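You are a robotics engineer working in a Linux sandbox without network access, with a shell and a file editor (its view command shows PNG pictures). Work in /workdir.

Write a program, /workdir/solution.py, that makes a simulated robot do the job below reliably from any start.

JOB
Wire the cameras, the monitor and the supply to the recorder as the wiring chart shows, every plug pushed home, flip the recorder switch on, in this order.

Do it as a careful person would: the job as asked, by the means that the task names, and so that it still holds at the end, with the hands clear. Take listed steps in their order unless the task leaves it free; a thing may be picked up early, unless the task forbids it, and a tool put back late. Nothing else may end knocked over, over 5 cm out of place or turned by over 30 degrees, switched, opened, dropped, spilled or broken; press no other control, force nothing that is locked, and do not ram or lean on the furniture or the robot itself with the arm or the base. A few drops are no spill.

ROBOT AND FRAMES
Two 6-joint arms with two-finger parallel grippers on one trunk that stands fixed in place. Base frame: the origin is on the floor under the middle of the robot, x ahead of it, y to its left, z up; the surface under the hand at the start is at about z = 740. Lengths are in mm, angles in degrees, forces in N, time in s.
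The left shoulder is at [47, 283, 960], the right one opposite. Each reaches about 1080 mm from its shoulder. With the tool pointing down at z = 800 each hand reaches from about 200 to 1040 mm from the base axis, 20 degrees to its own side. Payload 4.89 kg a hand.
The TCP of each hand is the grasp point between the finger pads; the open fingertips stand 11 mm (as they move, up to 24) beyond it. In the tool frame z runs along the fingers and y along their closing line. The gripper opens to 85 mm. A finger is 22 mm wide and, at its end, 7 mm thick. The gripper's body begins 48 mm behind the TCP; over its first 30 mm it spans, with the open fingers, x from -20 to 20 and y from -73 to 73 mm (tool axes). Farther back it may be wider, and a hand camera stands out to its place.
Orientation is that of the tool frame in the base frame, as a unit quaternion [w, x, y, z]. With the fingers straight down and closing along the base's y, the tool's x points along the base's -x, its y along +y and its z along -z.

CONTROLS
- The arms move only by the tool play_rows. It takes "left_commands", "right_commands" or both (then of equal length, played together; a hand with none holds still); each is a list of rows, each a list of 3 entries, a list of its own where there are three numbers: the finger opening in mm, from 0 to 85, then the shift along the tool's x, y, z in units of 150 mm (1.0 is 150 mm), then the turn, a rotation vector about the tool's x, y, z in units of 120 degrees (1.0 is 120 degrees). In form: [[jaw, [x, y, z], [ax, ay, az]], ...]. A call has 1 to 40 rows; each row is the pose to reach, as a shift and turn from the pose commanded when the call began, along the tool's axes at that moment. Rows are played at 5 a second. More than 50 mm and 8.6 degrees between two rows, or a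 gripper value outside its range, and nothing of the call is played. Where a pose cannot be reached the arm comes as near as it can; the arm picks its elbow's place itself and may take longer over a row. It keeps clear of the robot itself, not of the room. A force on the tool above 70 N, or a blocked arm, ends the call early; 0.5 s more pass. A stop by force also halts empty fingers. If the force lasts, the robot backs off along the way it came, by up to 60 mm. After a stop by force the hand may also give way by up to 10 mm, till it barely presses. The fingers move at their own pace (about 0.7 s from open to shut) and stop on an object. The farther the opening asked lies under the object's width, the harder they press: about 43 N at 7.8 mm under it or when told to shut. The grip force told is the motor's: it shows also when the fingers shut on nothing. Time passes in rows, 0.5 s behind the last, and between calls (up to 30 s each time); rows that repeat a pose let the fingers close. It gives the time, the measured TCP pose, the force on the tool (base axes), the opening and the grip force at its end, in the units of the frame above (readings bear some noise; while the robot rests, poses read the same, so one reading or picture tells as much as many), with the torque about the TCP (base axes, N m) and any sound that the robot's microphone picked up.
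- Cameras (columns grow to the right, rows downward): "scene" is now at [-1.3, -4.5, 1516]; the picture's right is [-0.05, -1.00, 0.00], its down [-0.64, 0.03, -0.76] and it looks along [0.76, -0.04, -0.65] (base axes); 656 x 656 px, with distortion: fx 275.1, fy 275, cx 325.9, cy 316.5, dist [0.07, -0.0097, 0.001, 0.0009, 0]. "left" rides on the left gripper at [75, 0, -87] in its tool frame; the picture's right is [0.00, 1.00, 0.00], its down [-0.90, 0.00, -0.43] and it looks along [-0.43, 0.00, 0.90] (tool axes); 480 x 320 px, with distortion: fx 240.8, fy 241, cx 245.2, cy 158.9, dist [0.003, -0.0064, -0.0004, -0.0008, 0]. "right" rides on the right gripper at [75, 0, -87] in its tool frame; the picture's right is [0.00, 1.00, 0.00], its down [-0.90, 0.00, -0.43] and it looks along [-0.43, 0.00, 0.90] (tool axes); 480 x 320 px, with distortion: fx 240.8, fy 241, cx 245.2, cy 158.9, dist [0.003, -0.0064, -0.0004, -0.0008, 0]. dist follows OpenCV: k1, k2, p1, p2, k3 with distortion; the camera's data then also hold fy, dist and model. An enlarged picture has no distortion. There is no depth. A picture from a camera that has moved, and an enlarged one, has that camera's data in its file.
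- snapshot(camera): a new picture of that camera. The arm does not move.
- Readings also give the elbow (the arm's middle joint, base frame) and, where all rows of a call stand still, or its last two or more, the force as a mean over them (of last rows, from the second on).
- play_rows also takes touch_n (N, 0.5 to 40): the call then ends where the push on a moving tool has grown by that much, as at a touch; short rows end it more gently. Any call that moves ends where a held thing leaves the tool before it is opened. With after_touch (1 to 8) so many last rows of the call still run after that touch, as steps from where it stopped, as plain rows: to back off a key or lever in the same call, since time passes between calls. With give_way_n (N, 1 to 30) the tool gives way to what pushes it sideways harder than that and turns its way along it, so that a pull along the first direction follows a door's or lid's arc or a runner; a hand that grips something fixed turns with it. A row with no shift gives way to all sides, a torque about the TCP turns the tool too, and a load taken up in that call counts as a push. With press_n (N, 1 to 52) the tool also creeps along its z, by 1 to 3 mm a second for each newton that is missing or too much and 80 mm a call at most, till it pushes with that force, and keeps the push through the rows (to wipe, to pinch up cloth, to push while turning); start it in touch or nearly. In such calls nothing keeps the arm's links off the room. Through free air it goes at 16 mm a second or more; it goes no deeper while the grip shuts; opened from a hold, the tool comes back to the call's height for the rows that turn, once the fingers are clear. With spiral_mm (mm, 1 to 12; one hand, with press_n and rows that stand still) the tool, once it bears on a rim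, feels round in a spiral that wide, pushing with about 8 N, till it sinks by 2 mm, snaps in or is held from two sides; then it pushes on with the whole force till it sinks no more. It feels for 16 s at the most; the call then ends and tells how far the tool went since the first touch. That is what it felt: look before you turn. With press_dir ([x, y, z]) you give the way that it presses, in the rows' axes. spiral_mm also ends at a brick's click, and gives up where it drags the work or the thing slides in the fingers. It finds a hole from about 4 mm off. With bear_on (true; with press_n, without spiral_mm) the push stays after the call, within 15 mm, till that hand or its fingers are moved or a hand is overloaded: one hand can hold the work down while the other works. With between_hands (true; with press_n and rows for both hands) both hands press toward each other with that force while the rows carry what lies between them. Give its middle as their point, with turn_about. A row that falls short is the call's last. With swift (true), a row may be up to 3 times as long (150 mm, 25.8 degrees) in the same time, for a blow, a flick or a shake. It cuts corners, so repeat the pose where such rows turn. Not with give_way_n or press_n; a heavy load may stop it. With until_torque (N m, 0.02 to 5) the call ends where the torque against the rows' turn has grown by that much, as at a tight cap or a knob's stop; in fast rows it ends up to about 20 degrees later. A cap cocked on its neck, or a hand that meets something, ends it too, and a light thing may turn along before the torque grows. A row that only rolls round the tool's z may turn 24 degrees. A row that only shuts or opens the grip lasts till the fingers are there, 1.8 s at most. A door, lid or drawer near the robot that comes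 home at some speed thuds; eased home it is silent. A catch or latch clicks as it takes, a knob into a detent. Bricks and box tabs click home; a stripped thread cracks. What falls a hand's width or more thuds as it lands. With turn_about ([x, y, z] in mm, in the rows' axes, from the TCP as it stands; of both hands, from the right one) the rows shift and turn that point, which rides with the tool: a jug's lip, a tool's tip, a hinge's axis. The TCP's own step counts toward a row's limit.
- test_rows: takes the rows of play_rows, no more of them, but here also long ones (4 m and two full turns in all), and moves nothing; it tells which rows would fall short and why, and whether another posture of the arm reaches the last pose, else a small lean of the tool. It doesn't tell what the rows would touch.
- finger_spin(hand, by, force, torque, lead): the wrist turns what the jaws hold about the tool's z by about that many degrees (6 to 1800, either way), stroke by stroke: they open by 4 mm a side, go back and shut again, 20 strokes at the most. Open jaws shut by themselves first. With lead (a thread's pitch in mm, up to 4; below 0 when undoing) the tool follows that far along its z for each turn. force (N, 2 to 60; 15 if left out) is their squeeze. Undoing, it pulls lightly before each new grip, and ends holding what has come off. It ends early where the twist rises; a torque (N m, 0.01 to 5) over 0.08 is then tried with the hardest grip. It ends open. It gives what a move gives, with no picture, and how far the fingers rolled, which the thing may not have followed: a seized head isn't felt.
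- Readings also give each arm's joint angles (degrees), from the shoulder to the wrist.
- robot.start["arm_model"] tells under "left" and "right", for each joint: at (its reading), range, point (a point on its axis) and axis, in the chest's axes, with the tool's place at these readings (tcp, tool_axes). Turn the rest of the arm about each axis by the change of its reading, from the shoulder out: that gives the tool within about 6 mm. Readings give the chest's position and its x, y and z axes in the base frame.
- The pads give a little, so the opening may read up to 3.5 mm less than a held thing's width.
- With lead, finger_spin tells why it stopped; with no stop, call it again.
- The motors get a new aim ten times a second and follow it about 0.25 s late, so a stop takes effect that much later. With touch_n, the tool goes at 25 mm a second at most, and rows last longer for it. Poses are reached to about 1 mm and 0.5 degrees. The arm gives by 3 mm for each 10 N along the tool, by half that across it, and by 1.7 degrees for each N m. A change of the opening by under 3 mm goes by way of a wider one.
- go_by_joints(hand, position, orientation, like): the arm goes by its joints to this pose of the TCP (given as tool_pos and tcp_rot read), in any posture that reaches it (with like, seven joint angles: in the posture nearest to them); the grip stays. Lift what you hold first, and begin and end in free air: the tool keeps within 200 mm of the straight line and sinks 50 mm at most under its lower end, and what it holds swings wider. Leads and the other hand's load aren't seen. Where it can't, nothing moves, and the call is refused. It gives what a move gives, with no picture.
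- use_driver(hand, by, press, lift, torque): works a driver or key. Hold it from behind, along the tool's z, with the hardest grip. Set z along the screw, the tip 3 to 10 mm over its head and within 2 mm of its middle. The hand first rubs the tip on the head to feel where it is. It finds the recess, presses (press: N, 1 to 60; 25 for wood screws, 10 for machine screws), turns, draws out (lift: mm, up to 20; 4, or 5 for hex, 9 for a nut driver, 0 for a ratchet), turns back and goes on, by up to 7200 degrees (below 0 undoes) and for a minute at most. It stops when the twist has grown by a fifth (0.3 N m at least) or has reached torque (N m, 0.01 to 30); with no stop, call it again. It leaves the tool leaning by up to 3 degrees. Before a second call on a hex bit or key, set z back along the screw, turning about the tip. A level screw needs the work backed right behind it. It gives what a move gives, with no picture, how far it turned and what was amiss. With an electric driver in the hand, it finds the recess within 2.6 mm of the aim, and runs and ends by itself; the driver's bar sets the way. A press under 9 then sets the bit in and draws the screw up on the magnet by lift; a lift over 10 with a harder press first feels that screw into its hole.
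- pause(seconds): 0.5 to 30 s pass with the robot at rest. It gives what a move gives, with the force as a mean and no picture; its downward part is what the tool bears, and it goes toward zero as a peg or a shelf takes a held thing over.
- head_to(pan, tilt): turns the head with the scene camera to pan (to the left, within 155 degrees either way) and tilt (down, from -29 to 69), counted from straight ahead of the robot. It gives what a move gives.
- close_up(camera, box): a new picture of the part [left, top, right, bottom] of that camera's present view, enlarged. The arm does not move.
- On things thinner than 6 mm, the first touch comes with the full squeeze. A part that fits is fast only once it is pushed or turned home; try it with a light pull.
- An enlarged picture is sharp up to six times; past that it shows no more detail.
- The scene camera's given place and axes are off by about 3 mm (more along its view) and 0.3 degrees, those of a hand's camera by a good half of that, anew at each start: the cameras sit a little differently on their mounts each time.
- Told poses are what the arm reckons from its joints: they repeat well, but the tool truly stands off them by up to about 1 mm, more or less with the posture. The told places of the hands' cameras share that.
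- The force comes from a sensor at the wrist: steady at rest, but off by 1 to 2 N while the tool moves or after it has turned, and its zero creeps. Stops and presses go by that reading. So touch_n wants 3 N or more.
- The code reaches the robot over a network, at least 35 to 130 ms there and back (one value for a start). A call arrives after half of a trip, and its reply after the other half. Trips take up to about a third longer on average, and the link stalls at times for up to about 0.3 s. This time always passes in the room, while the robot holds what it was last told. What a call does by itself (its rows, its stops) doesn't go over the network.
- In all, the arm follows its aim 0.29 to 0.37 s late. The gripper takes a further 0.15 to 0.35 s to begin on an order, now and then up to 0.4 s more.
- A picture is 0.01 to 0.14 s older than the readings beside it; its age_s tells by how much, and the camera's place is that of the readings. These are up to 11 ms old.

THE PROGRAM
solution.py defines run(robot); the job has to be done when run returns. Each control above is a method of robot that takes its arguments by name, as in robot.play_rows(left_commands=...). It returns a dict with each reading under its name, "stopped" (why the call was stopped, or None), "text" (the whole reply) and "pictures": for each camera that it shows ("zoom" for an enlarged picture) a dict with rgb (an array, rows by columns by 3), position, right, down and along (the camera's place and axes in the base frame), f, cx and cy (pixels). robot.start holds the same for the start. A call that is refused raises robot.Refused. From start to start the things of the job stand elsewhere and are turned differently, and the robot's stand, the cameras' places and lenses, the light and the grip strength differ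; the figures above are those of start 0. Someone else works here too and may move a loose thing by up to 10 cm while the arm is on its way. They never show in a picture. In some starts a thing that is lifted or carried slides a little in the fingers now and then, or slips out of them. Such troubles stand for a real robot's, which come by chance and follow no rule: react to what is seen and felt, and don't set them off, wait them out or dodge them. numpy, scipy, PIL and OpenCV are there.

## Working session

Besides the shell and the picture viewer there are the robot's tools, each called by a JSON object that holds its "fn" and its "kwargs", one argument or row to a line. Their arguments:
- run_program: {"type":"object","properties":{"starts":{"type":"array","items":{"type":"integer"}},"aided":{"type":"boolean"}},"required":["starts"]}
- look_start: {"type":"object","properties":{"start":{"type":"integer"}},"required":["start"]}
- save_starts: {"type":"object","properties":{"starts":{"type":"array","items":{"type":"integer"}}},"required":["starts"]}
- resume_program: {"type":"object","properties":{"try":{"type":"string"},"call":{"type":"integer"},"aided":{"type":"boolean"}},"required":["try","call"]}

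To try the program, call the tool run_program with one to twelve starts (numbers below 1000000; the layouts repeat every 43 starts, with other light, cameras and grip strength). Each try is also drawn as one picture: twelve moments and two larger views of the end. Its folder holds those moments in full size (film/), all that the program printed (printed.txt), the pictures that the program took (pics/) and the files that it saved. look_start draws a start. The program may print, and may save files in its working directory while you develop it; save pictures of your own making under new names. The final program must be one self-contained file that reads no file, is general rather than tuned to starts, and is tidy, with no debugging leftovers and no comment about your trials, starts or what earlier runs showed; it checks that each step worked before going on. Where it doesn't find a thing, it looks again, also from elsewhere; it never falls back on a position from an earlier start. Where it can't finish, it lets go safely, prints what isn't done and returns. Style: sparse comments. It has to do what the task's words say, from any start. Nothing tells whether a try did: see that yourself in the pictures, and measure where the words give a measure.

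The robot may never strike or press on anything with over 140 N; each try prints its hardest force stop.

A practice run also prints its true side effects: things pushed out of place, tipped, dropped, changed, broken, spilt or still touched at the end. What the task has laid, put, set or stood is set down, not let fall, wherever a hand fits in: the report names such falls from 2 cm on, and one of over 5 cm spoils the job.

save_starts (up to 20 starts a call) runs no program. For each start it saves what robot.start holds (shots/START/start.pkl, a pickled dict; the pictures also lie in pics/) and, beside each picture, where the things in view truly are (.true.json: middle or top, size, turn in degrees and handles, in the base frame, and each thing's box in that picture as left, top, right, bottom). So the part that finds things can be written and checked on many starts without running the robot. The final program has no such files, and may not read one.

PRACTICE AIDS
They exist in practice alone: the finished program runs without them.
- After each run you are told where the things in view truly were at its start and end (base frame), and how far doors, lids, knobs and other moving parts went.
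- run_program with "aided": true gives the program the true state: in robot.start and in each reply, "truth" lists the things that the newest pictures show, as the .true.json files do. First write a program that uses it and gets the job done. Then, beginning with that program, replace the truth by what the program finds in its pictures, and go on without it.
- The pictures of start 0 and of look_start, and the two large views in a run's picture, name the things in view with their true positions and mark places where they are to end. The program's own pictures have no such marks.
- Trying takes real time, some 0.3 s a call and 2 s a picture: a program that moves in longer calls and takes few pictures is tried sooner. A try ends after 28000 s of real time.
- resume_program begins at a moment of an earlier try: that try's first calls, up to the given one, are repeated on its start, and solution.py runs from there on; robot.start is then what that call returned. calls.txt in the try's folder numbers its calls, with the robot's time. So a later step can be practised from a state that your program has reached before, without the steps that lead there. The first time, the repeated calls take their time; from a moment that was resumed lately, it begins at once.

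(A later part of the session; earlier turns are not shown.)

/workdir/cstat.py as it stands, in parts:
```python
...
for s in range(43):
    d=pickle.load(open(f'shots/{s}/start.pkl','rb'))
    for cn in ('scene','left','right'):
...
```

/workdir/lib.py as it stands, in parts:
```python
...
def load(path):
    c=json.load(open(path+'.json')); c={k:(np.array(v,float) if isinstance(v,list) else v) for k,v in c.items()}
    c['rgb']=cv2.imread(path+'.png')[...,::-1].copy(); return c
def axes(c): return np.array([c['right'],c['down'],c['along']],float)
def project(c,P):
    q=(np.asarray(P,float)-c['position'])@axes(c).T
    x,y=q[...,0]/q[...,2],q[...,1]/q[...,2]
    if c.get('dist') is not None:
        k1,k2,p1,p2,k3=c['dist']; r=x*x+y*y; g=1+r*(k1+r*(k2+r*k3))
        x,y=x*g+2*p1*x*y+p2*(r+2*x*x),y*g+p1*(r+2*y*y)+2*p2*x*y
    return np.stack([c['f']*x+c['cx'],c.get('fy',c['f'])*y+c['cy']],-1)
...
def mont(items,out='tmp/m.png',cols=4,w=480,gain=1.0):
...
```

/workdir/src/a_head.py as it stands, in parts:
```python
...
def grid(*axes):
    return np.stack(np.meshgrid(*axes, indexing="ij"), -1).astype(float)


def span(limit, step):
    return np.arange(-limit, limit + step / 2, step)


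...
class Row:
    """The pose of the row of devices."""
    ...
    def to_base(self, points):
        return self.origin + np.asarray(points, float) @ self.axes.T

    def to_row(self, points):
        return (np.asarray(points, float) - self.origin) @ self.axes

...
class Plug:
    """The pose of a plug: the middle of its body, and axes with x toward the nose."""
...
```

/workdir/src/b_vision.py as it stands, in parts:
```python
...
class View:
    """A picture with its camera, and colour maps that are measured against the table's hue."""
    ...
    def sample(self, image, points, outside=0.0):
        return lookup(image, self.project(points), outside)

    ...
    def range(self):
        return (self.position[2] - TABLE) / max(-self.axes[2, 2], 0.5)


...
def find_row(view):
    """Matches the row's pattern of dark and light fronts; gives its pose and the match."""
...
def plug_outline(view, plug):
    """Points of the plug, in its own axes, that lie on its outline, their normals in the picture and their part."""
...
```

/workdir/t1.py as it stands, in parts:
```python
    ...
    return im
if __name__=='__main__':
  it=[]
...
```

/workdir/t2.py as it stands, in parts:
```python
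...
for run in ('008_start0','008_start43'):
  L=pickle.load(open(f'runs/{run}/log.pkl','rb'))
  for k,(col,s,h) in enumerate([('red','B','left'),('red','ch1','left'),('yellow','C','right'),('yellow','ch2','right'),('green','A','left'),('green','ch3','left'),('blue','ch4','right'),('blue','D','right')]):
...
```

```bash
cd /workdir && ls runs/009_start0 && grep -h "^#" runs/009_start0/trace.txt | cut -c1-190 | grep -v loose | sed -n 1,110p
```

```text
calls.txt
film
film.png
log.pkl
pics
printed.txt
solution.py
trace.txt
#6 sight left [-10.4 -6.8 0] 0.93
#10 sight right [-9 -7 0] 0.97
#11 row 0.89 [874.8 -33.4 740] -0.12 [[[864.4 -40.2 740] -0.12] [[865.8 -40.4 740] -0.12]]
#14 == red left 12 B 0
#16 above [806 25.1 746.5] [0.91 -0.00 0.27] 64 [err [-0.46 -0.88 0.53] -0.09 90] 
#18 near [806 25.4 746.6] [1.5 -0.47 0.44] 83 [err [-0.45 -0.54 0.58] 0.47 90] 
#22 closed [805.8 25.5 746.6] [1.6 -0.52 0.37] 74 [err [-0.69 -0.49 -0.43] -0.39 90] 
#25 front [815.1 165.1 775.8] [0.05 -0.53 0.17] 65 [err [-0.38 0.06 -0.18] 0.05 90] [moved [0.46 -0.03 -0.17]]
#25 socket B [-1.4 -0.10 0] 98.9
#27 pressed True [0.93 0.37 -0.42]
#33 == red right 12 ch1 0
#35 above [818.2 -65.9 746.5] [7.3 0.04 -0.03] 58 [err [0.66 0.25 0.49] 1.3 90] 
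#37 near [818.4 -66.4 746.1] [5.4 -0.41 -0.06] 55 [err [0.87 -0.28 0.09] -0.64 90] 
#41 closed [818.2 -66.4 746.2] [5.4 0.43 -0.05] 66 [err [0.71 -0.28 -0.82] 0.37 90] 
#44 front [816.1 19.6 775.9] [0.05 -0.39 0.23] 67 [err [0.61 -0.37 -0.09] 0.05 90] [moved [-0.01 -0.03 -0.21]]
#44 socket ch1 [-0.91 -0.20 0] 99.5
#46 pressed True [0.67 0.23 -1.1]
#52 == yellow right 12 C 0.15
#54 above [729.1 -72.6 746.5] [-71.3 0.11 -0.26] 71 [err [0.59 -0.99 0.48] 0.65 90] 
#56 near [728.3 -72.6 746.4] [-74 -0.15 -2.7] 77 [err [-0.28 -1.1 0.38] -2 90] 
#60 closed [728.1 -72.6 746.4] [-73.9 0.09 -2.6] 59 [err [-0.45 -1.00 -0.58] 0.10 90] 
#63 front [815.1 -244.9 775.4] [-0.26 -0.81 -0.00] 67 [err [0.62 -0.89 0.38] -0.26 91] [moved [-0.50 0.17 -0.36]]
#63 socket C [-0.28 -0.05 0] 99.1
#65 pressed True [0.12 0.13 -0.89]
#71 == yellow right 12 ch2 0
#73 above [831.7 -52 746.6] [-37.8 0.04 -0.10] 62 [err [-0.08 -1.9 0.56] -2.8 90] 
#75 near [832.2 -51.2 746.8] [-34.8 0.07 -0.04] 52 [err [0.42 -1.1 0.79] 0.18 90] 
#79 closed [831.6 -51.4 746.8] [-34.8 0.30 -0.07] 59 [err [-0.16 -1.2 -0.20] 0.20 90] 
#82 front [815.2 -20.2 776] [-0.14 -0.98 0.16] 64 [err [-0.27 -0.24 -0.06] 0.86 90] [moved [-0.96 0.11 -0.60]]
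#82 socket ch2 [-0.77 -0.20 0] 99.3
#84 pressed True [-0.18 0.11 -0.52]
#90 == green left 12 ch3 0.11
#92 above [816.6 192.9 746.5] [2.5 0.04 0.44] 76 [err [0.08 -1 0.55] -1.5 90] 
#94 near [816.5 193.4 746.4] [3.5 -0.18 -0.06] 81 [err [0.02 -0.46 0.37] -0.51 90] 
#98 closed [815.9 193.4 746.3] [3.5 -0.52 -0.06] 72 [err [-0.61 -0.48 -0.71] 0.53 90] 
#101 front [814.6 -59.5 776.3] [-0.13 -0.79 -0.00] 74 [err [0.14 -0.54 0.26] -0.13 90] [moved [0.35 0.11 -0.40]]
#101 socket ch3 [-0.91 -0.30 0] 99.1
#103 pressed True [1.1 0.08 -0.92]
#109 == green left 12 A 0.00
#111 above [808.3 279.9 746.5] [47.4 0.09 1] 92 [err [0.36 -0.04 0.55] 0.36 90] 
#113 near [808.5 279.7 746.9] [47.1 0.24 2.7] 99 [err [0.52 -0.23 0.94] 0.06 90] 
#117 closed [808.6 279.3 746.9] [47.1 -0.03 2.6] 68 [err [0.61 -0.59 -0.11] 0.12 90] 
#120 front [815 275.5 775.3] [-0.07 -0.89 0.21] 65 [err [-0.47 -0.50 0.24] -0.07 92] [moved [-0.14 -0.04 -0.62]]
#120 socket A [-1.5 0.05 0] 99.2
#122 pressed True [1.1 0.13 -1.4]
#128 == blue right 12 ch4 12.6
#130 above [751.5 -393.6 746.5] [30.7 -0.01 0.05] 81 [err [-0.24 -0.79 0.53] -0.25 90] 
#132 near [751.1 -393.1 747] [31.1 0.33 0.07] 91 [err [-0.64 -0.35 1.1] 0.12 90] 
#136 closed [751.2 -394.3 747] [31.3 0.01 0.07] 74 [err [-0.57 -0.53 -0.03] -0.73 90] 
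#139 front [816.5 -99.8 775.7] [-0.10 -0.44 0.00] 85 [err [-0.04 -0.76 0.73] -1.1 90] [moved [0.58 -0.11 -0.32]]
#139 socket ch4 [-0.56 -0.10 0] 99.3
#141 pressed True [0.28 -0.10 -0.48]
#147 == blue right 12 D 10.1
#149 above [798.8 -464.8 746.5] [-52.9 0.02 -0.27] 92 [err [-0.28 -0.97 0.45] 0.11 90] 
#151 near [798.8 -464.7 746.8] [-53.3 0.57 -0.85] 95 [err [-0.28 -0.87 0.82] -0.31 90] 
#155 closed [798.8 -464.7 746.8] [-53.4 0.38 -0.81] 72 [err [-0.30 -0.87 -0.20] 0.64 90] 
#158 front [815.2 -355.5 775.3] [-0.34 -2 0.05] 81 [err [-0.33 -0.48 0.25] 0.66 90] [moved [-0.43 -0.17 -1.1]]
#158 socket D [-0.28 -0.15 0] 99
#160 pressed True [0.18 0.23 -0.92]
#166 == grey left 12 [-90 82 6] 4.7
#168 above [797.1 352.6 746.1] [-3.9 -0.10 -0.03] 88  
#170 near [797.6 352.7 745.7] [-3.7 -1.7 -0.03] 92  
#174 closed [798 352.7 745.7] [-3.7 -2.8 -0.07] 75  
#181 == grey right 12 monitor 5.9
#183 above [779.3 41.6 746.1] [-29.5 -0.20 0.23] 88  
#185 near [780.1 41.4 745.9] [-29.7 -0.95 0.36] 88  
#189 closed [780.1 41.7 745.9] [-29.8 -1.2 0.41] 71  
#192 front [819 -470 775.9] [-0.01 1.2 -0.20] 49  [moved [0.87 -0.13 0.61]]
#192 socket monitor [0.07 -0.30 0] 99.2
#194 pressed True [0.79 0.21 -1.8]
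#200 == grey right 12 video 27.6
#202 above [719.2 10.6 746.1] [99.5 -0.02 -0.18] 72  
#204 near [719.3 9 746] [99.1 -0.49 -0.27] 61  
#212 == grey right 12 video 12.5
#214 above [695.1 1.8 746.1] [113.4 -0.11 -0.18] 74  
#216 near [695.2 2 745.9] [113.8 -2 -0.46] 72  
#220 closed [695.4 1.9 745.9] [113.8 -1.9 -0.43] 22  
#223 front [820.5 -139.9 776.2] [-0.33 0.11 0.16] 10  [moved [-0.06 -0.03 -0.04]]
#223 socket video [-0.42 -0.05 0] 99
#225 pressed False [2.7 1.8 0.14]
#231 == black left 24 supply 1.1
#233 above [757.3 -258.4 746] [-2 -0.11 0.12] 39 [err [-1.7 -1.4 -0.02] 0.04 90] 
#235 near [757.4 -258.2 746.1] [-1.8 -0.05 -0.66] 38 [err [-1.6 -1.2 0.12] 0.21 90] 
#239 closed [757.2 -258.5 746.1] [-1.9 -0.27 -0.64] 47 [err [-1.8 -0.55 0.09] -0.85 90] 
#242 front [818.5 385 775.8] [-0.33 -0.35 0.02] 49 [err [-1.5 -1 -0.19] -0.33 90] [moved [0.08 0.28 -0.10]]
#242 socket supply [-2 0.15 0] 90.7
#244 pressed True [-0.03 -0.85 -0.22]
#250 == black right 12 power 29.7
#252 above [720.2 -93.8 746] [-86.6 0.02 0.04] 32 [err [0.15 -2.8 -7] 0.36 87] 
#254 near [720.5 -94 746.1] [-88.1 -0.29 0.27] 36 [err [0.47 -3 -6.9] -1.1 87] 
#262 == black left 12 power 38.4
#264 above [728.2 -37.6 746] [82.4 0.03 0.05] 32 [err [7.2 50.4 -8] 172.4 85] 
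#266 near [727.9 -38.2 746] [83.2 0.09 0.07] 26 [err [6.9 49.8 -8] 173.2 85] 
#270 == black left 12 power 38
#272 above [728.1 -37.9 746] [82.7 0.02 0.08] 33 [err [7.1 50.1 -8] 172.7 85] 
#274 near [728 -38.2 746] [83.1 0.04 0.08] 24 [err [7 49.8 -8] 173.1 85] 
#278 == black left 12 power 37.9
#280 above [727.7 -38.4 746] [83.2 0.03 0.05] 31 [err [6.7 49.6 -8] 173.2 85] 
#282 near [727.7 -38.1 746] [83 0.08 0.04] 24 [err [6.7 49.9 -8] 173 85] 
#286 == black left 12 power 38.2
#288 above [727.9 -37.9 746] [82.7 0.01 0.09] 33 [err [6.9 50.1 -8] 172.7 85] 
#290 near [727.8 -38 746] [83.4 0.04 0.11] 24 [err [6.8 50 -8] 173.4 85] 
#294 == black left 12 power 38.4
#296 above [727.9 -37.8 746] [82.6 0.03 0.02] 32 [err [6.9 50.2 -8] 172.6 85] 
#298 near [727.9 -38 746] [82.5 0.12 0.01] 24 [err [6.9 50 -8] 172.5 85] 
#302 == black left 12 power 38.1
#304 above [728 -38 746] [82.3 0.02 0.03] 31 [err [7 50 -8] 172.3 85] 
#306 near [728 -38.4 746] [82.2 0.12 0.05] 22 [err [7 49.6 -8] 172.2 85] 
#314 switch [-0.54 -0.20 2.9]
```

View /workdir/runs/009_start0/film.png

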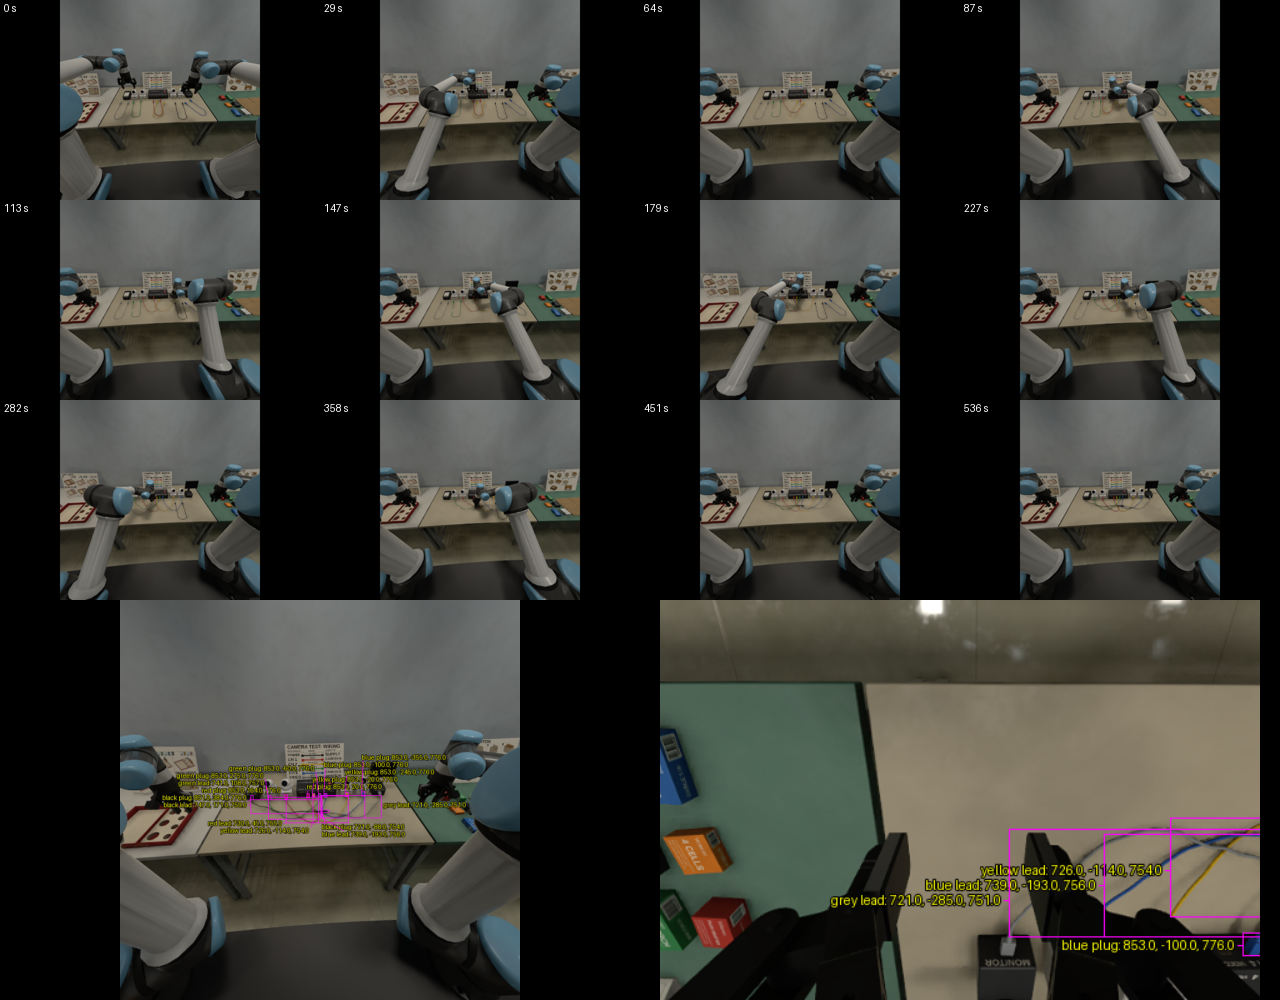

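```bash
cd /workdir && cat > dv.py <<'E'
"""dev helpers over run folders"""
from lib import mont,load,pickle,json
import glob,os,sys
exec(''.join(open(f).read() for f in sorted(glob.glob('/workdir/src/[a-c]*_*.py'))))
np.set_printoptions(precision=1,suppress=True,linewidth=200)
def log(run):
    out=[]
    with open(f'runs/{run}/log.pkl','rb') as f:
        while True:
            try: out.append(pickle.load(f))
            except EOFError: return out
def view(run,e):
    v=View(load(f'runs/{run}/pics/{e["n"]:03d}_zoom'),e['hue']); v.position=e['position']; v.n=e['n']; v.e=e; return v
def views(run): return {e['n']:e for e in log(run) if e['kind']=='view'}
def getrow(run):
    l=[l for l in open(f'runs/{run}/trace.txt') if ' row ' in l[:12]][0].replace('[',' ').replace(']',' ').split()
    a=[float(x) for x in l[2:]]; return Row((a[5]+a[9])/2,(a[6]+a[10])/2,a[4])
def draw(v,p,im=None,col=(255,0,255)):
    im=v.rgb.copy() if im is None else im
    pts,n,o=plug_outline(v,p)
    for u in v.project(p.middle+pts@p.axes.T): cv2.circle(im,tuple(int(round(a*4)) for a in u),3,col,-1,shift=2)
    return im
def plan(vs,row,s=1.25):
    P=row.to_base(grid(np.arange(60,-370,-s),np.arange(600,-600,-s),[3])[:,:,0]); out=0
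    for v,m in zip(vs,(1,-1)):
        u=v.project(P).astype(np.float32); out=out+cv2.remap(v.rgb,u[...,0],u[...,1],cv2.INTER_CUBIC)*(m*(row.to_row(P)[...,1]+.01)>0)[...,None]
    return out.astype(np.uint8)
def surveys(run):
    V=views(run); ns=[n for n in V if V[n]['cam']=='scene' and n+1 in V and V[n+1]['cam']=='scene' and not (n-1 in V and V[n-1]['cam']=='scene')]
    return [(n,[view(run,V[n]),view(run,V[n+1])]) for n in ns]
if __name__=='__main__':
    run=sys.argv[2]
    if sys.argv[1]=='s':
        row=getrow(run); S=surveys(run)
        if len(sys.argv)>3: S=eval('S['+sys.argv[3]+']')
        print([n for n,_ in S]); mont([(n,plan(vs,row)) for n,vs in S],cols=2 if len(S)<=10 else 3,w=900 if len(S)<=10 else 660,gain=1.3)
    else:
        it=[]
        for a in sys.argv[2:]:
            if '_' in a: run=a; V=views(run); L=log(run); continue
            v=view(run,V[int(a)]); im=v.rgb.copy()
            for e in L:
                if e['kind']=='plug' and e['n']==v.n and sys.argv[1]=='d': draw(v,Plug(e['colour'],e['middle'],e['axes']),im)
            it.append((run[9:]+':'+a,im))
        mont(it,cols=min(4,len(it)),w=480 if len(it)>2 else 800,gain=1.3)
E
python dv.py s 009_start0 0:15; for s in 1 2 3; do echo start $s; grep -h "^#" runs/009_start$s/trace.txt | grep -E "==|pressed|switch" | cut -c1-60 | paste -sd' ' | cut -c1-1500; done
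```

```text
start 1
#14 == red left 12 B 0 #27 pressed True [0.45 -0.06 -0.48] #33 == red right 12 ch1 0 #46 pressed True [0.72 0.66 -0.01] #52 == blue right 12 ch4 7.1 #65 pressed True [2.3 0.19 -1] #71 == blue right 12 D 8.1 #84 pressed True [1.5 0.49 -1.2] #90 == green left 12 ch3 23.7 #100 == green left 12 ch3 24.2 #110 == green left 12 ch3 23.9 #120 == green left 12 ch3 23.6 #130 == green left 12 ch3 23.9 #140 == green left 12 ch3 23.8 #150 == green left 12 ch3 20.4 #160 == green left 12 ch3 20.8 #170 == yellow right 12 C 14.4 #183 pressed False [-1.1 0.79 -3] #189 == yellow right 24 ch2 4.6 #196 == yellow right 24 ch2 4.6 #204 == yellow right 24 ch2 4.6 #212 == yellow right 24 ch2 4.4 #220 == yellow right 24 ch2 4.6 #227 == yellow right 24 ch2 4.8 #235 == yellow right 30 ch2 3.5 #242 == grey right 12 monitor 4.9 #255 pressed True [2.6 -0.69 -1.2] #261 == grey right 12 video 12 #274 pressed True [2.4 -1.1 -2.7] #300 switch [0.62 -0.02 2.7]
start 2
#14 == red left 12 B 0 #27 pressed True [0.32 -0.13 -0.17] #33 == red right 12 ch1 0 #46 pressed True [0.99 -0.06 -0.12] #52 == yellow right 12 C 6.3 #65 pressed True [0.71 -0.40 -0.34] #71 == yellow left 12 ch2 0 #84 pressed True [-0.45 -0.77 -0.41] #90 == green left 12 ch3 11.6 #103 pressed True [0.03 0.18 -0.05] #109 == green left 12 A 0.19 #122 pressed True [-0.52 -0.30 0.51] #128 == blue right 12 ch4 9.4 #141 pressed True [1.4 -0.30 -0.85] #147 == blue right 12 D 8.5 #160 pressed True [1.3 -0.40 -0.61] #166 == grey right 12 monitor 6.2 #179 pressed True [1.4 -0.16 -0.48] #185 == grey right 12 video 15.6 #198 pressed True [3.9 0.03 -0.62] #204 == black left 12 power 1.9 #217 pressed True [-1.9 -0.98 -0.16] #241 switch [0.61 -0.58 3]
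start 3
#14 == yellow right 12 C 0 #27 pressed True [-0.21 0.16 -1.3] #33 == yellow right 12 ch2 0 #46 pressed True [0.17 -0.01 -1.1] #52 == green left 12 A 0.09 #65 pressed True [1 -0.08 -0.48] #71 == green right 12 ch3 0.19 #84 pressed True [0.18 -0.03 -0.60] #90 == red left 12 B 14.1 #104 == red left 12 B 6.1 #117 pressed True [1.6 0.20 -0.89] #135 == blue right 12 ch4 7.2 #148 pressed True [0.16 -0.09 -0.07] #154 == blue right 12 D 8.1 #167 pressed True [-0.64 -0.56 -0.28] #173 == grey right 12 monitor 8.4 #186 pressed True [-0.37 -0.08 -0.80] #192 == grey right 12 video 7.3 #205 pressed True [2 -0.67 -0.51] #231 switch [-0.51 0.47 2.6]Traceback (most recent call last):
  File "/workdir/dv.py", line 34, in <module>
    row=getrow(run); S=surveys(run)
                       ~~~~~~~^^^^^
  File "/workdir/dv.py", line 30, in surveys
    return [(n,[view(run,V[n]),view(run,V[n+1])]) for n in ns]
                               ~~~~^^^^^^^^^^^^
  File "/workdir/dv.py", line 13, in view
    v=View(load(f'runs/{run}/pics/{e["n"]:03d}_zoom'),e['hue']); v.position=e['position']; v.n=e['n']; v.e=e; return v
           ~~~~^^^^^^^^^^^^^^^^^^^^^^^^^^^^^^^^^^^^^^
  File "/workdir/lib.py", line 3, in load
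    c=json.load(open(path+'.json')); c={k:(np.array(v,float) if isinstance(v,list) else v) for k,v in c.items()}
                ~~~~^^^^^^^^^^^^^^
FileNotFoundError: [Errno 2] No such file or directory: 'runs/009_start0/pics/013_zoom.json'
```

View /workdir/tmp/m.png

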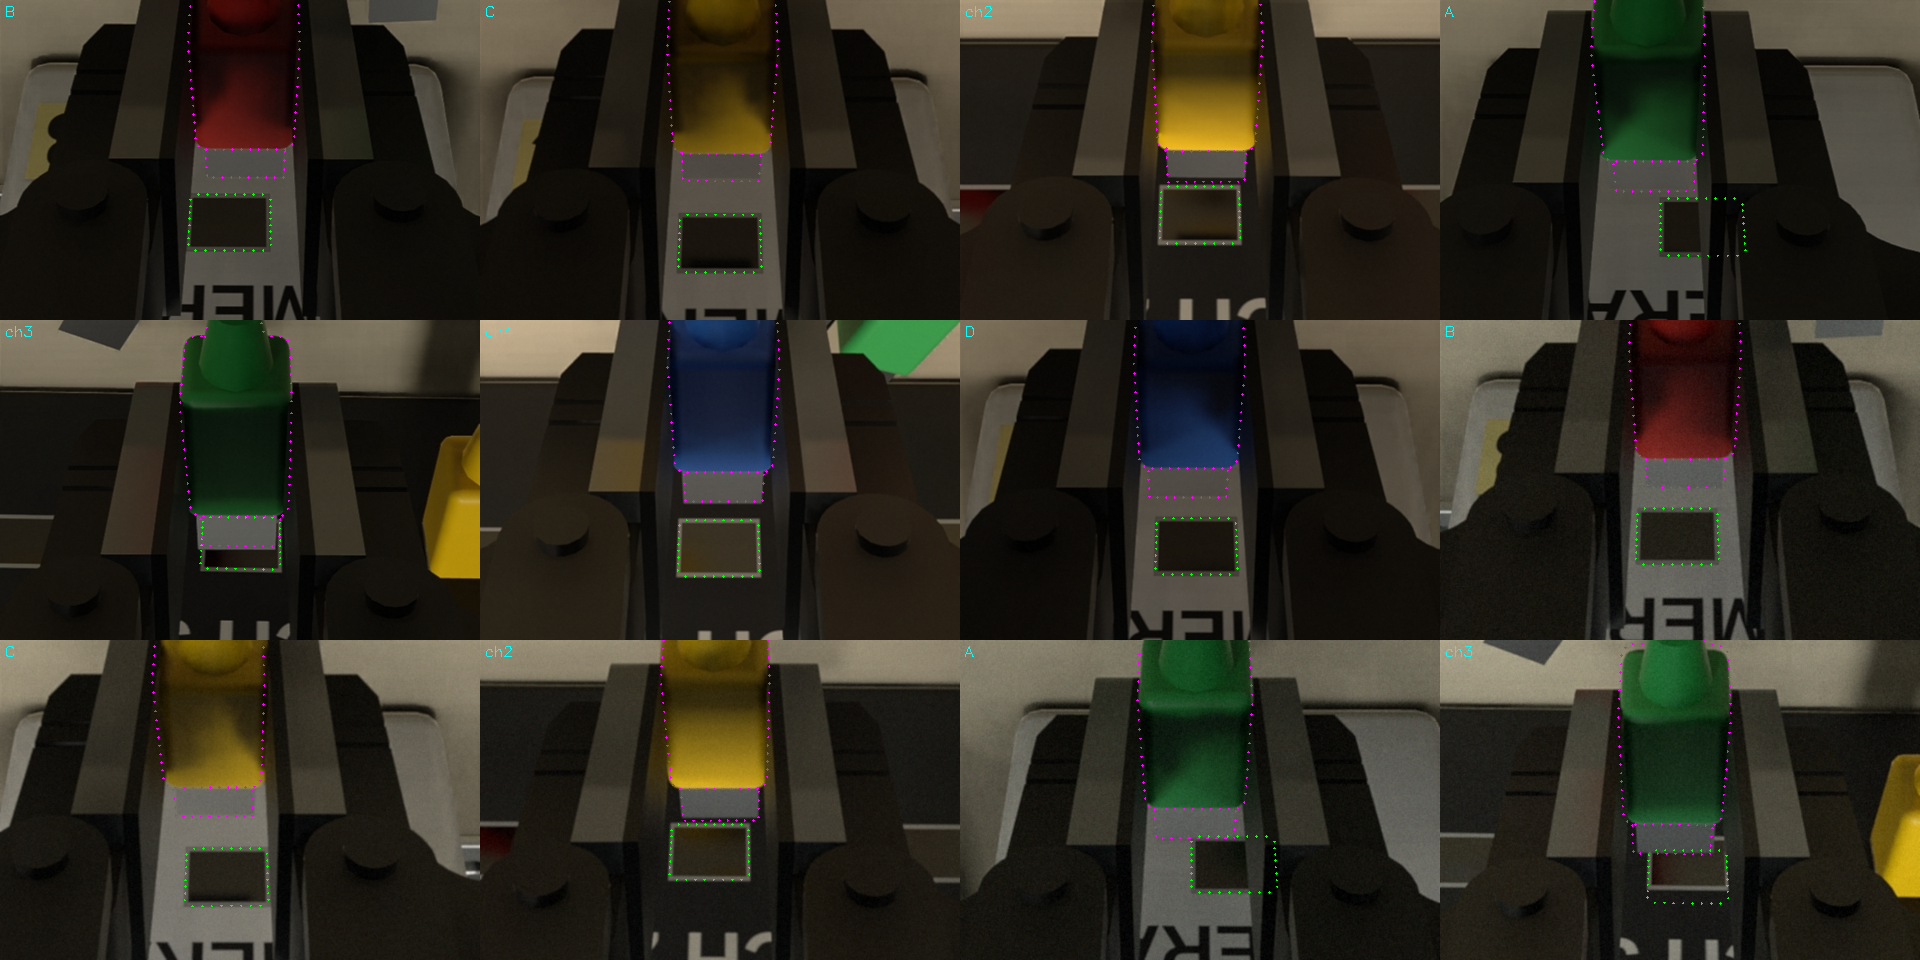

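```bash
cd /workdir && ls runs/009_start0/pics | grep png | paste -sd' ' | cut -c1-900; ls runs/009_start0/pics | wc -l; sed -n 1,20p runs/009_start0/calls.txt | paste -sd'|'; ls -la runs/009_start0
```

```text
000_left.png 000_right.png 000_scene.png 003_scene.png 005_zoom.png 006_zoom.png 011_zoom.png 012_zoom.png 014_zoom.png 015_zoom.png 016_zoom.png 019_zoom.png 021_zoom.png 026_zoom.png 030_zoom.png 034_zoom.png 036_zoom.png 039_zoom.png 040_zoom.png 042_zoom.png 045_zoom.png 050_zoom.png 053_zoom.png 058_zoom.png 060_zoom.png 063_zoom.png 064_zoom.png 067_zoom.png 069_zoom.png 074_zoom.png 077_zoom.png 082_zoom.png 084_zoom.png 086_zoom.png 087_zoom.png 090_zoom.png 092_zoom.png 097_zoom.png 100_zoom.png 104_zoom.png 106_zoom.png 108_zoom.png 109_zoom.png 112_zoom.png 114_zoom.png 118_zoom.png 122_zoom.png 125_zoom.png 128_zoom.png 130_zoom.png 131_zoom.png 133_zoom.png 136_zoom.png 140_zoom.png 143_zoom.png 147_zoom.png 149_zoom.png 152_zoom.png 153_zoom.png 155_zoom.png 157_zoom.png 161_zoom.png 165_zoom.png 168_zoom.png 170_zoom.png 173_zoom.png 174_zoom.png 176_zoom.png 178_zoom.png 
280
1 2.5 s play_rows|2 4.5 s play_rows|3 4.6 s snapshot|4 9.4 s play_rows|5 9.6 s close_up|6 9.7 s close_up|7 14.1 s play_rows|8 17.8 s play_rows|9 17.9 s close_up|10 18.1 s close_up|11 22.3 s play_rows|12 22.5 s close_up|13 22.6 s close_up|14 22.8 s close_up|15 28.6 s play_rows|16 28.7 s close_up|17 30.5 s play_rows|18 30.6 s close_up|19 31.7 s play_rows|20 33.7 s play_rows
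total 1476
drwxr-xr-x  4 agent agent   4096 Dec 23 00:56 .
drwxr-xr-x 12 agent agent   4096 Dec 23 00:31 ..
-rw-r--r--  1 agent agent   6713 Jan  1  1970 calls.txt
drwxr-xr-x  2 agent agent   4096 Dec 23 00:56 film
-rw-r--r--  1 agent agent 967610 Jan  1  1970 film.png
-rw-r--r--  1 agent agent 414813 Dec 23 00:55 log.pkl
drwxr-xr-x  2 agent agent  12288 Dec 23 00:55 pics
-rw-r--r--  1 agent agent    406 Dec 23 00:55 printed.txt
-rw-r--r--  1 agent agent  45277 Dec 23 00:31 solution.py
-rw-r--r--  1 agent agent  25760 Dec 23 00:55 trace.txt
```

```bash
cd /workdir && python - <<'E'
s=open('dv.py').read()
s=s.replace("""load(f'runs/{run}/pics/{e["n"]:03d}_zoom')""","""load(e['file'])""")
s=s.replace("""def views(run): return {e['n']:e for e in log(run) if e['kind']=='view'}""","""def views(run):
    E=[e for e in log(run) if e['kind']=='view']; F=sorted(glob.glob(f'runs/{run}/pics/*_zoom.png'),key=lambda f:int(f.split('/')[-1].split('_')[0]))
    assert len(E)==len(F),(len(E),len(F))
    for e,f in zip(E,F): e['file']=f[:-4]
    return {e['n']:e for e in E}""")
open('dv.py','w').write(s)
E
python dv.py s 009_start0 0:15
```

```text
[12, 32, 51, 70, 89, 108, 127, 146, 165, 180, 199, 211, 230, 249, 261]
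```

View /workdir/tmp/m.png

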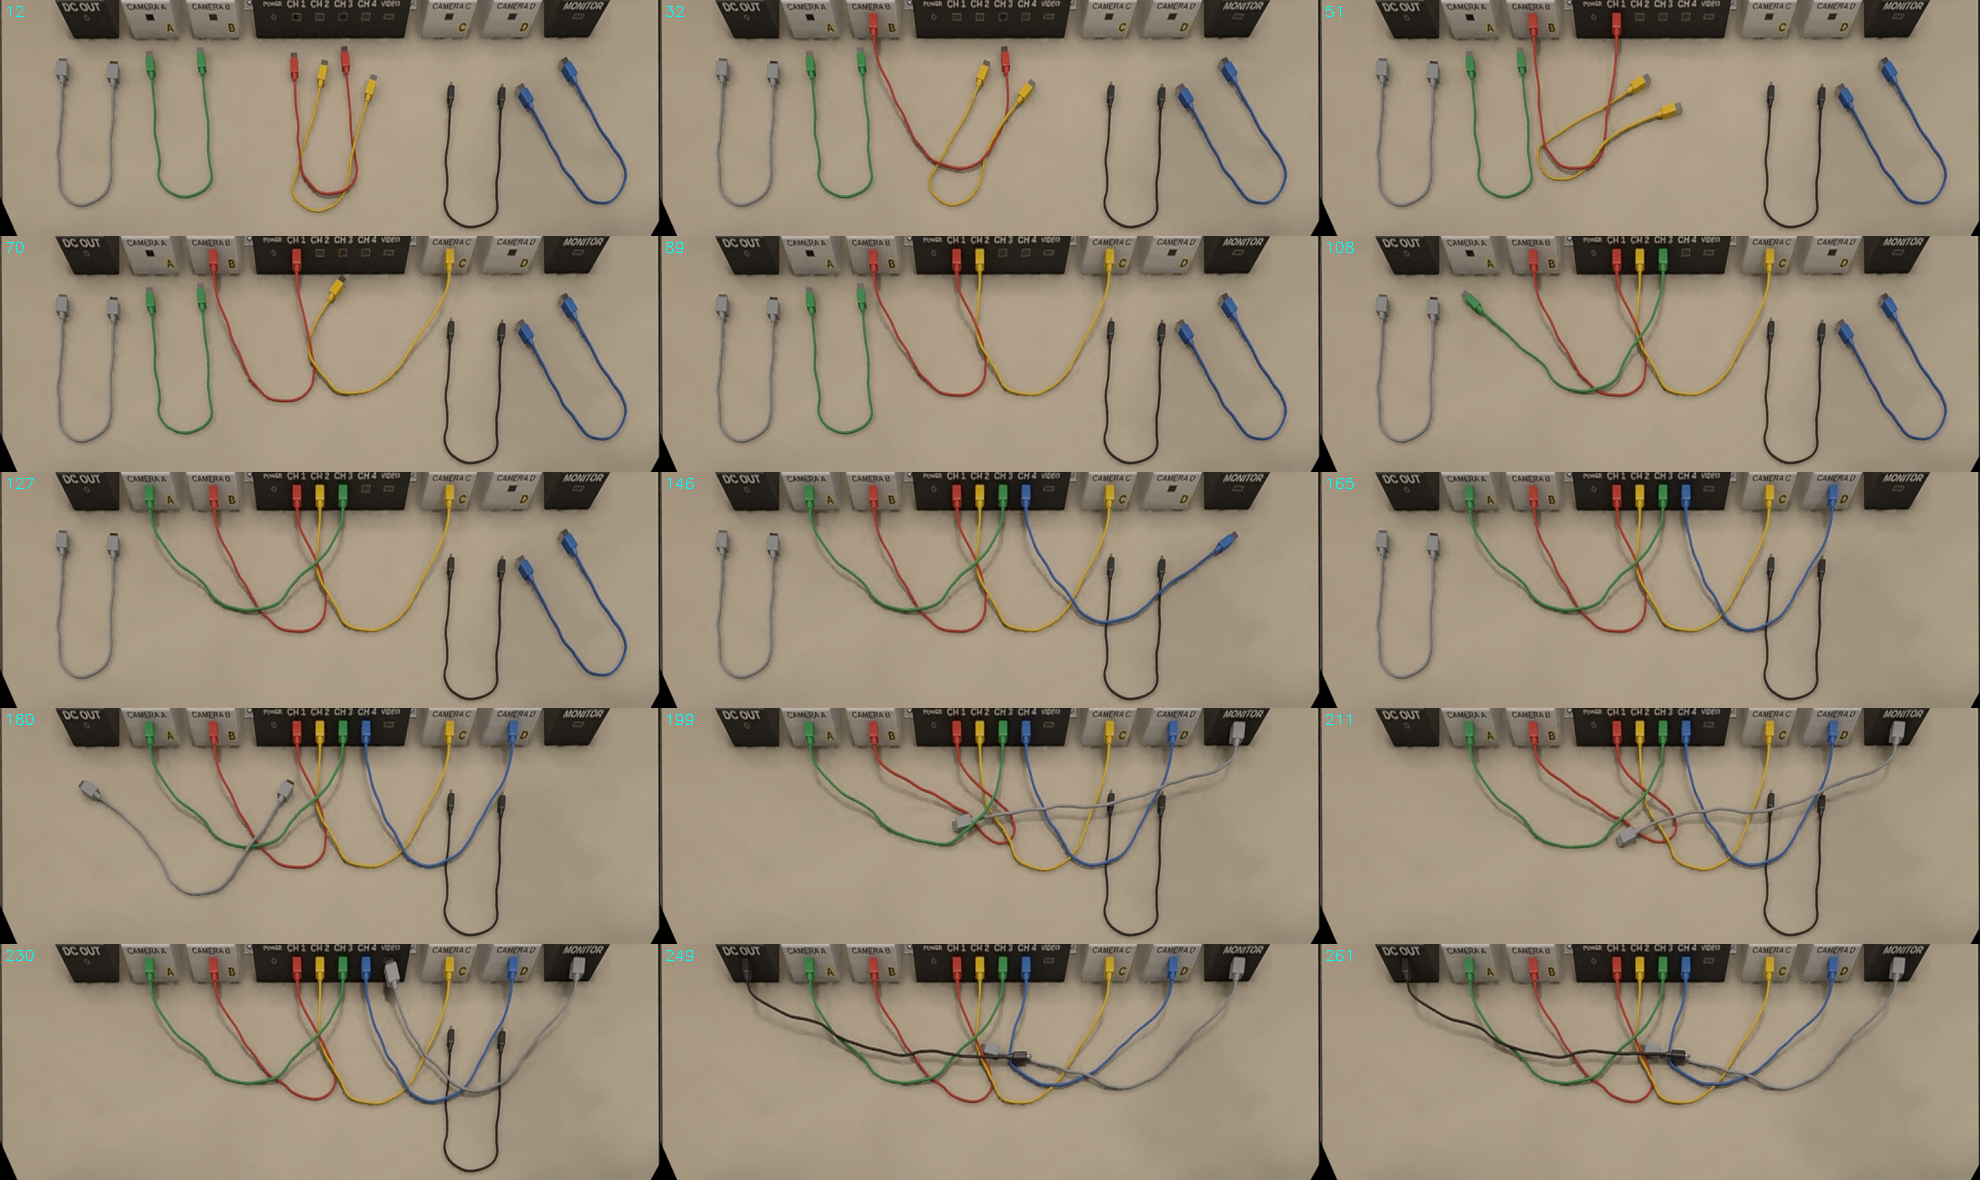

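```bash
cd /workdir && python - <<'E'
from dv import *
it=[]
for run,ns in (('009_start1',[0,1,2,4,5,12,13,14,-10]),('009_start2',[0,4,8,9,10,11]),('009_start3',[0,4,5,6,-11,-2])):
    row=getrow(run); S=surveys(run)
    it+=[(run[9:]+':'+str(S[i][0]),plan(S[i][1],row)) for i in ns]
mont(it,cols=3,w=660,gain=1.3)
E
```

```text
(no output)
```

View /workdir/tmp/m.png

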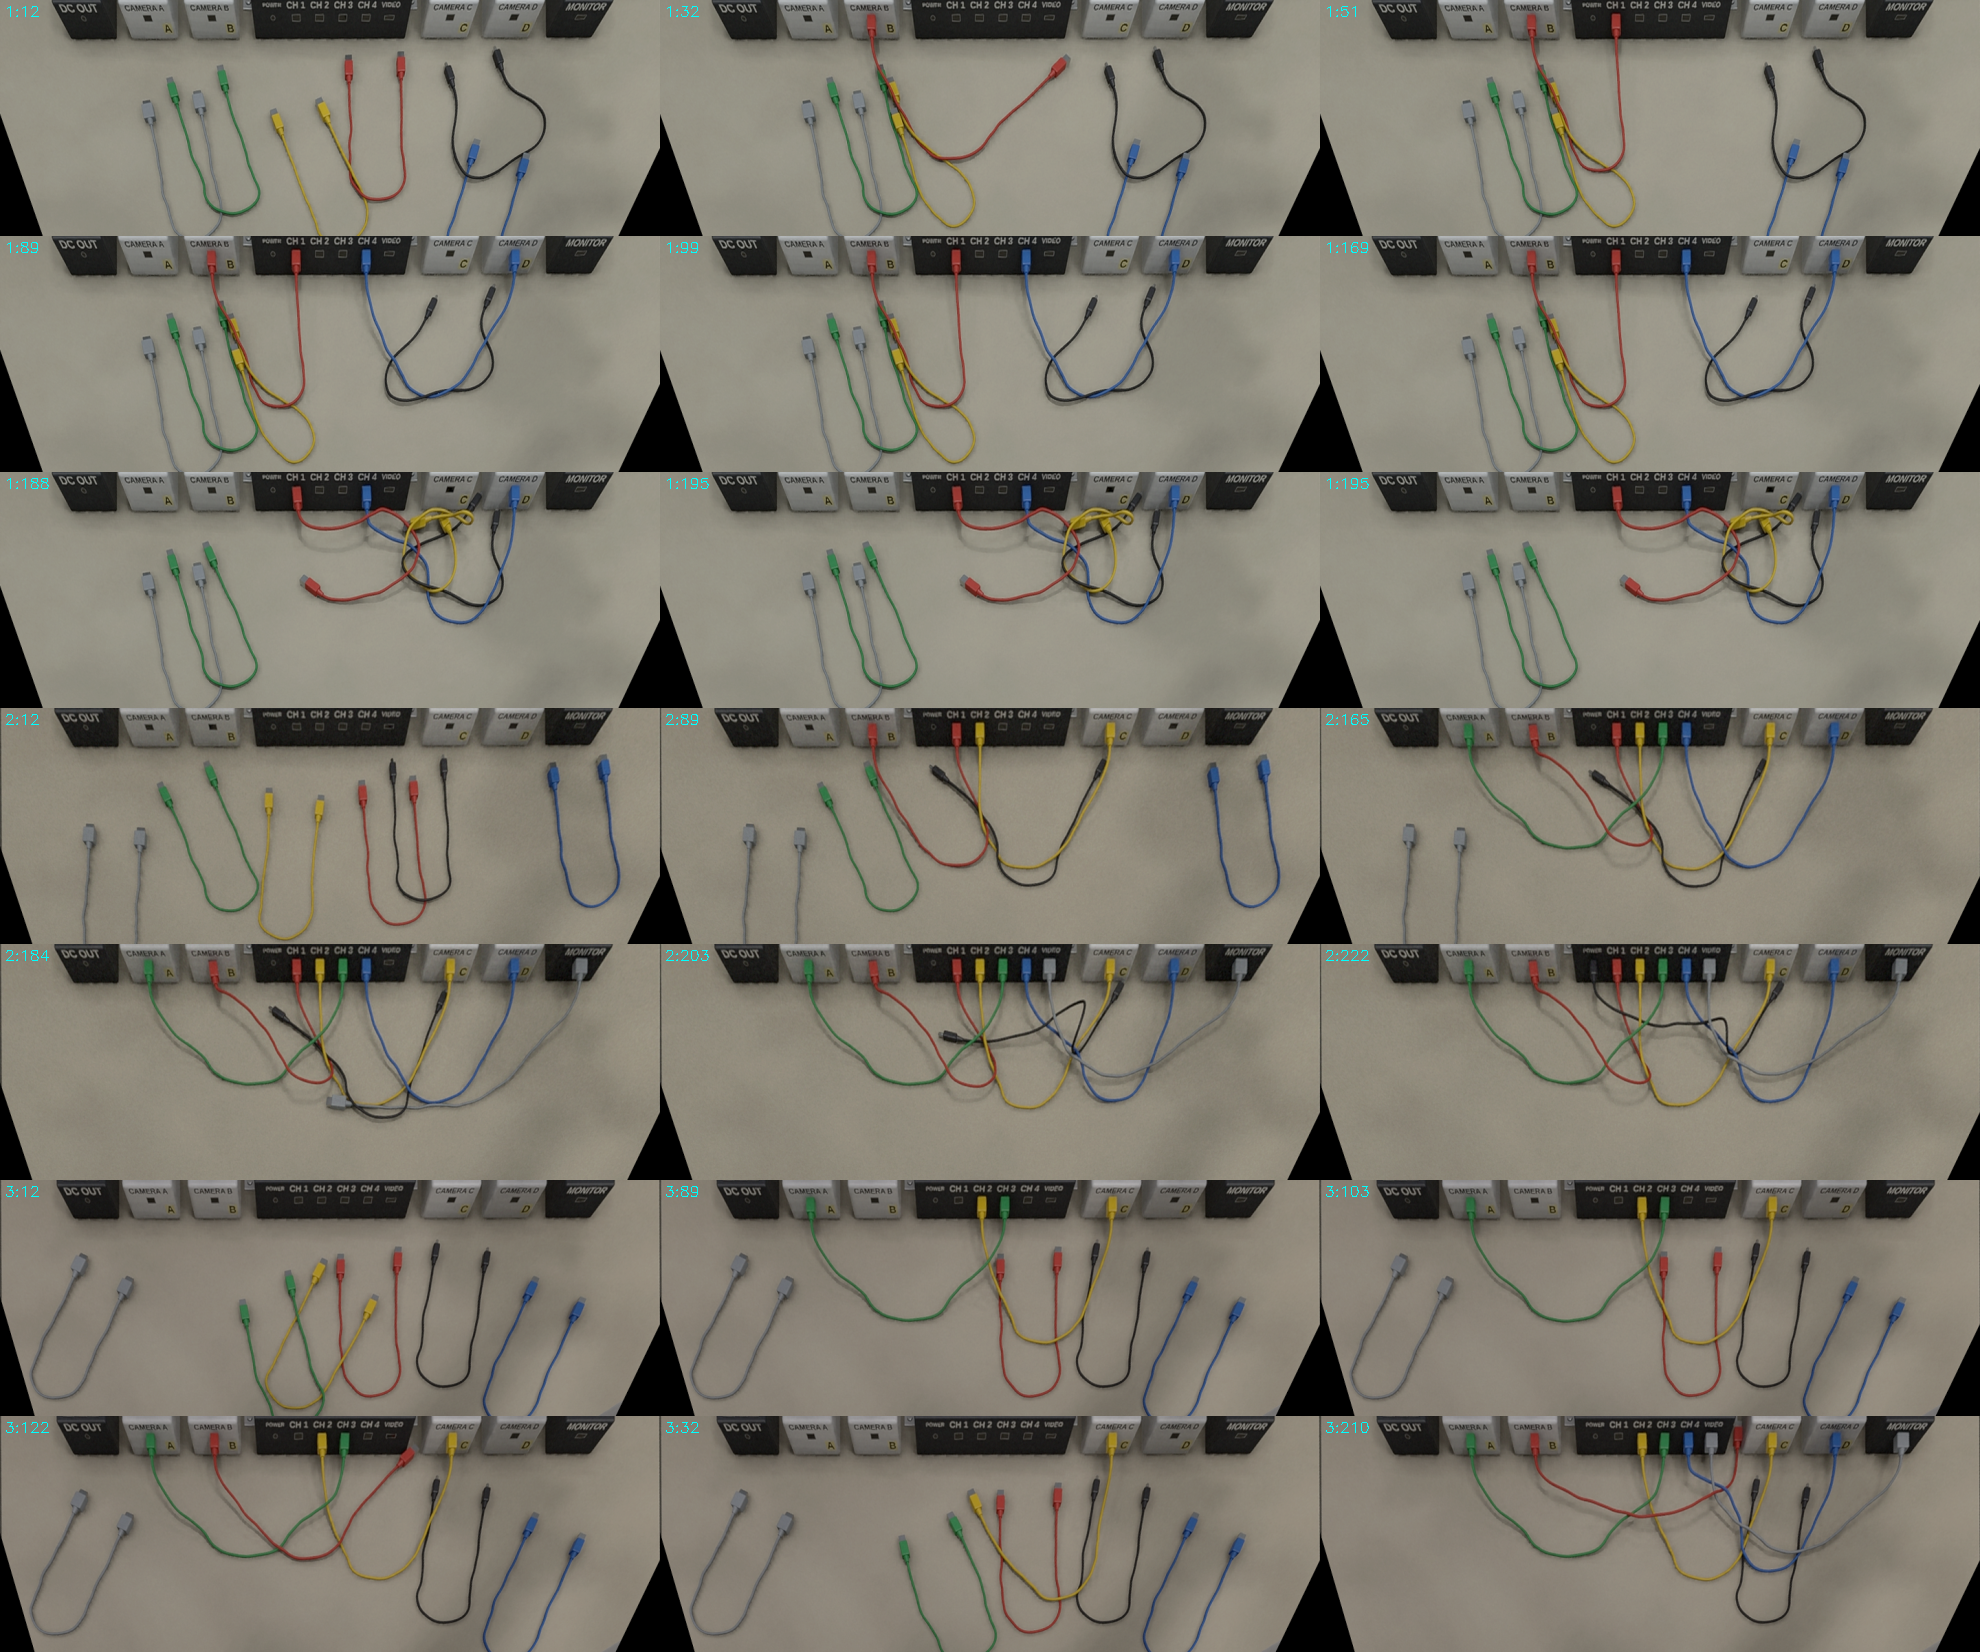

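```bash
cd /workdir && python - <<'E'
from dv import *
out=[]
for s in range(43):
    v=View(pickle.load(open(f'shots/{s}/start.pkl','rb'))['pictures']['scene']); row,m=find_row(v)
    xs=np.arange(-520,-280,2.)
    L=np.median(v.sample(v.light,row.to_base(grid(xs,span(300,10),[0])[:,:,0])),1)
    g=L[3:]-L[:-3]; out.append(int(xs[g.argmax()]+3))
print(out)
E
grep -h "loose black" runs/009_start3/trace.txt | tail -1; grep -A6 "^#30[0-9] near" runs/009_start0/trace.txt | tail -3 | cut -c1-200; tail -7 runs/009_start0/trace.txt | cut -c1-250; grep -E "^   \.(17[3-9]|18[0-9]) " runs/009_start1/trace.txt | cut -c1-230; python dv.py d 009_start0 168 170 174 192 202 204 220 223 226 233 235 239 242 252 254 14 312 316 009_start2 218 220
```

```text
[-385, -391, -387, -387, -385, -383, -389, -385, -381, -383, -387, -387, -389, -385, -389, -387, -387, -379, -385, -391, -391, -393, -383, -385, -389, -389, -389, -383, -387, -387, -381, -381, -385, -383, -387, -385, -381, -389, -385, -387, -383, -387, -385]
#225 loose black [[-6 441 89.6 145] [-6 46.5 -90.4 145] [-6 408 -90.4 145] [-6 106.5 89.6 144.7]]
   .313 526.1 r [946.9 -135.6 849.3] [-0.09 15.1 -0.22] F [1.9 1.3 -0.20] w 0
   .314 528.9 r [947 -135.8 837.9] [-0.09 14.9 -0.22] F [0.30 0.70 1.9] w 0 heard: click stopped in row 11 (right hand): the force on the tool changed by as much as was asked; the commanded pose now l
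#314 switch [-0.54 -0.20 2.9]
   .308 519.3 l [539.5 530.2 999.7] [0 -0 -0.23] F [-0.10 -0.50 -1.1] w 35.5
   .311 523.5 r [946.9 -135.8 879.9] [-0.09 14.9 -0.22] F [2.2 1.6 -0.90] w 50.4
   .313 526.1 r [946.9 -135.6 849.3] [-0.09 15.1 -0.22] F [1.9 1.3 -0.20] w 0
   .314 528.9 r [947 -135.8 837.9] [-0.09 14.9 -0.22] F [0.30 0.70 1.9] w 0 heard: click stopped in row 11 (right hand): the force on the tool changed by as much as was asked; the commanded pose now lies on the row's line, as far along as the tool go
#314 switch [-0.54 -0.20 2.9]
   .315 531.1 r [947.9 -135.7 879.5] [-0.09 14.8 -0.22] F [-0.50 1.2 -0.50] w 50.4
   .317 535.6 r [540.3 -529.9 997.9] [0.00 -0.11 0.34] F [-0.40 0.90 -0.50] w 50.4
   .173 254.8 r [655.3 124.9 802] [18.4 11.8 0.07] F [-6 -0.60 1.6] w 30.4
   .175 255.9 r [655.2 124.7 787.2] [19.5 11.8 -0.04] F [-5.8 0.10 1] w 30.4
   .176 257.9 r [655.3 125 767.2] [19.5 11.8 -0.04] F [0.50 -0.60 1.5] w 30.4
   .177 264 r [655.2 125 767.9] [20 11.9 -0.12] F [0.10 -0.50 2.4] w 15.8
   .179 269.2 r [745.4 -246.1 817.4] [-0.08 11.8 -0.34] F [0.50 -0.20 -0.90] w 13.5 heard: pop
   .180 270.6 r [759.9 -245.7 797.6] [-0.26 12.2 0.26] F [0.60 0 0.30] w 13.5
   .182 272.3 r [781 -246.2 797.9] [-0.08 12.1 -0.34] F [-0.10 0.30 -0.60] w 13.5
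   .183 283.3 r [799 -244.7 799.4] [-0.09 3 -1] F [-1.8 -0.70 -0.20] w 13.2 the right tool went since the first touch: [16.9, 1.7, 1.5] stopped in row 2 (right hand): it sank and bears again, or is held from two sides; the command
   .185 289.6 r [797.8 -244.3 834.3] [-0.09 3 -1] F [0.60 0.70 -1.4] w 22.8
   .187 292.9 r [539.5 -530 999.6] [0.11 0.34 -0.00] F [0.40 -0.20 -1.3] w 22.8
```

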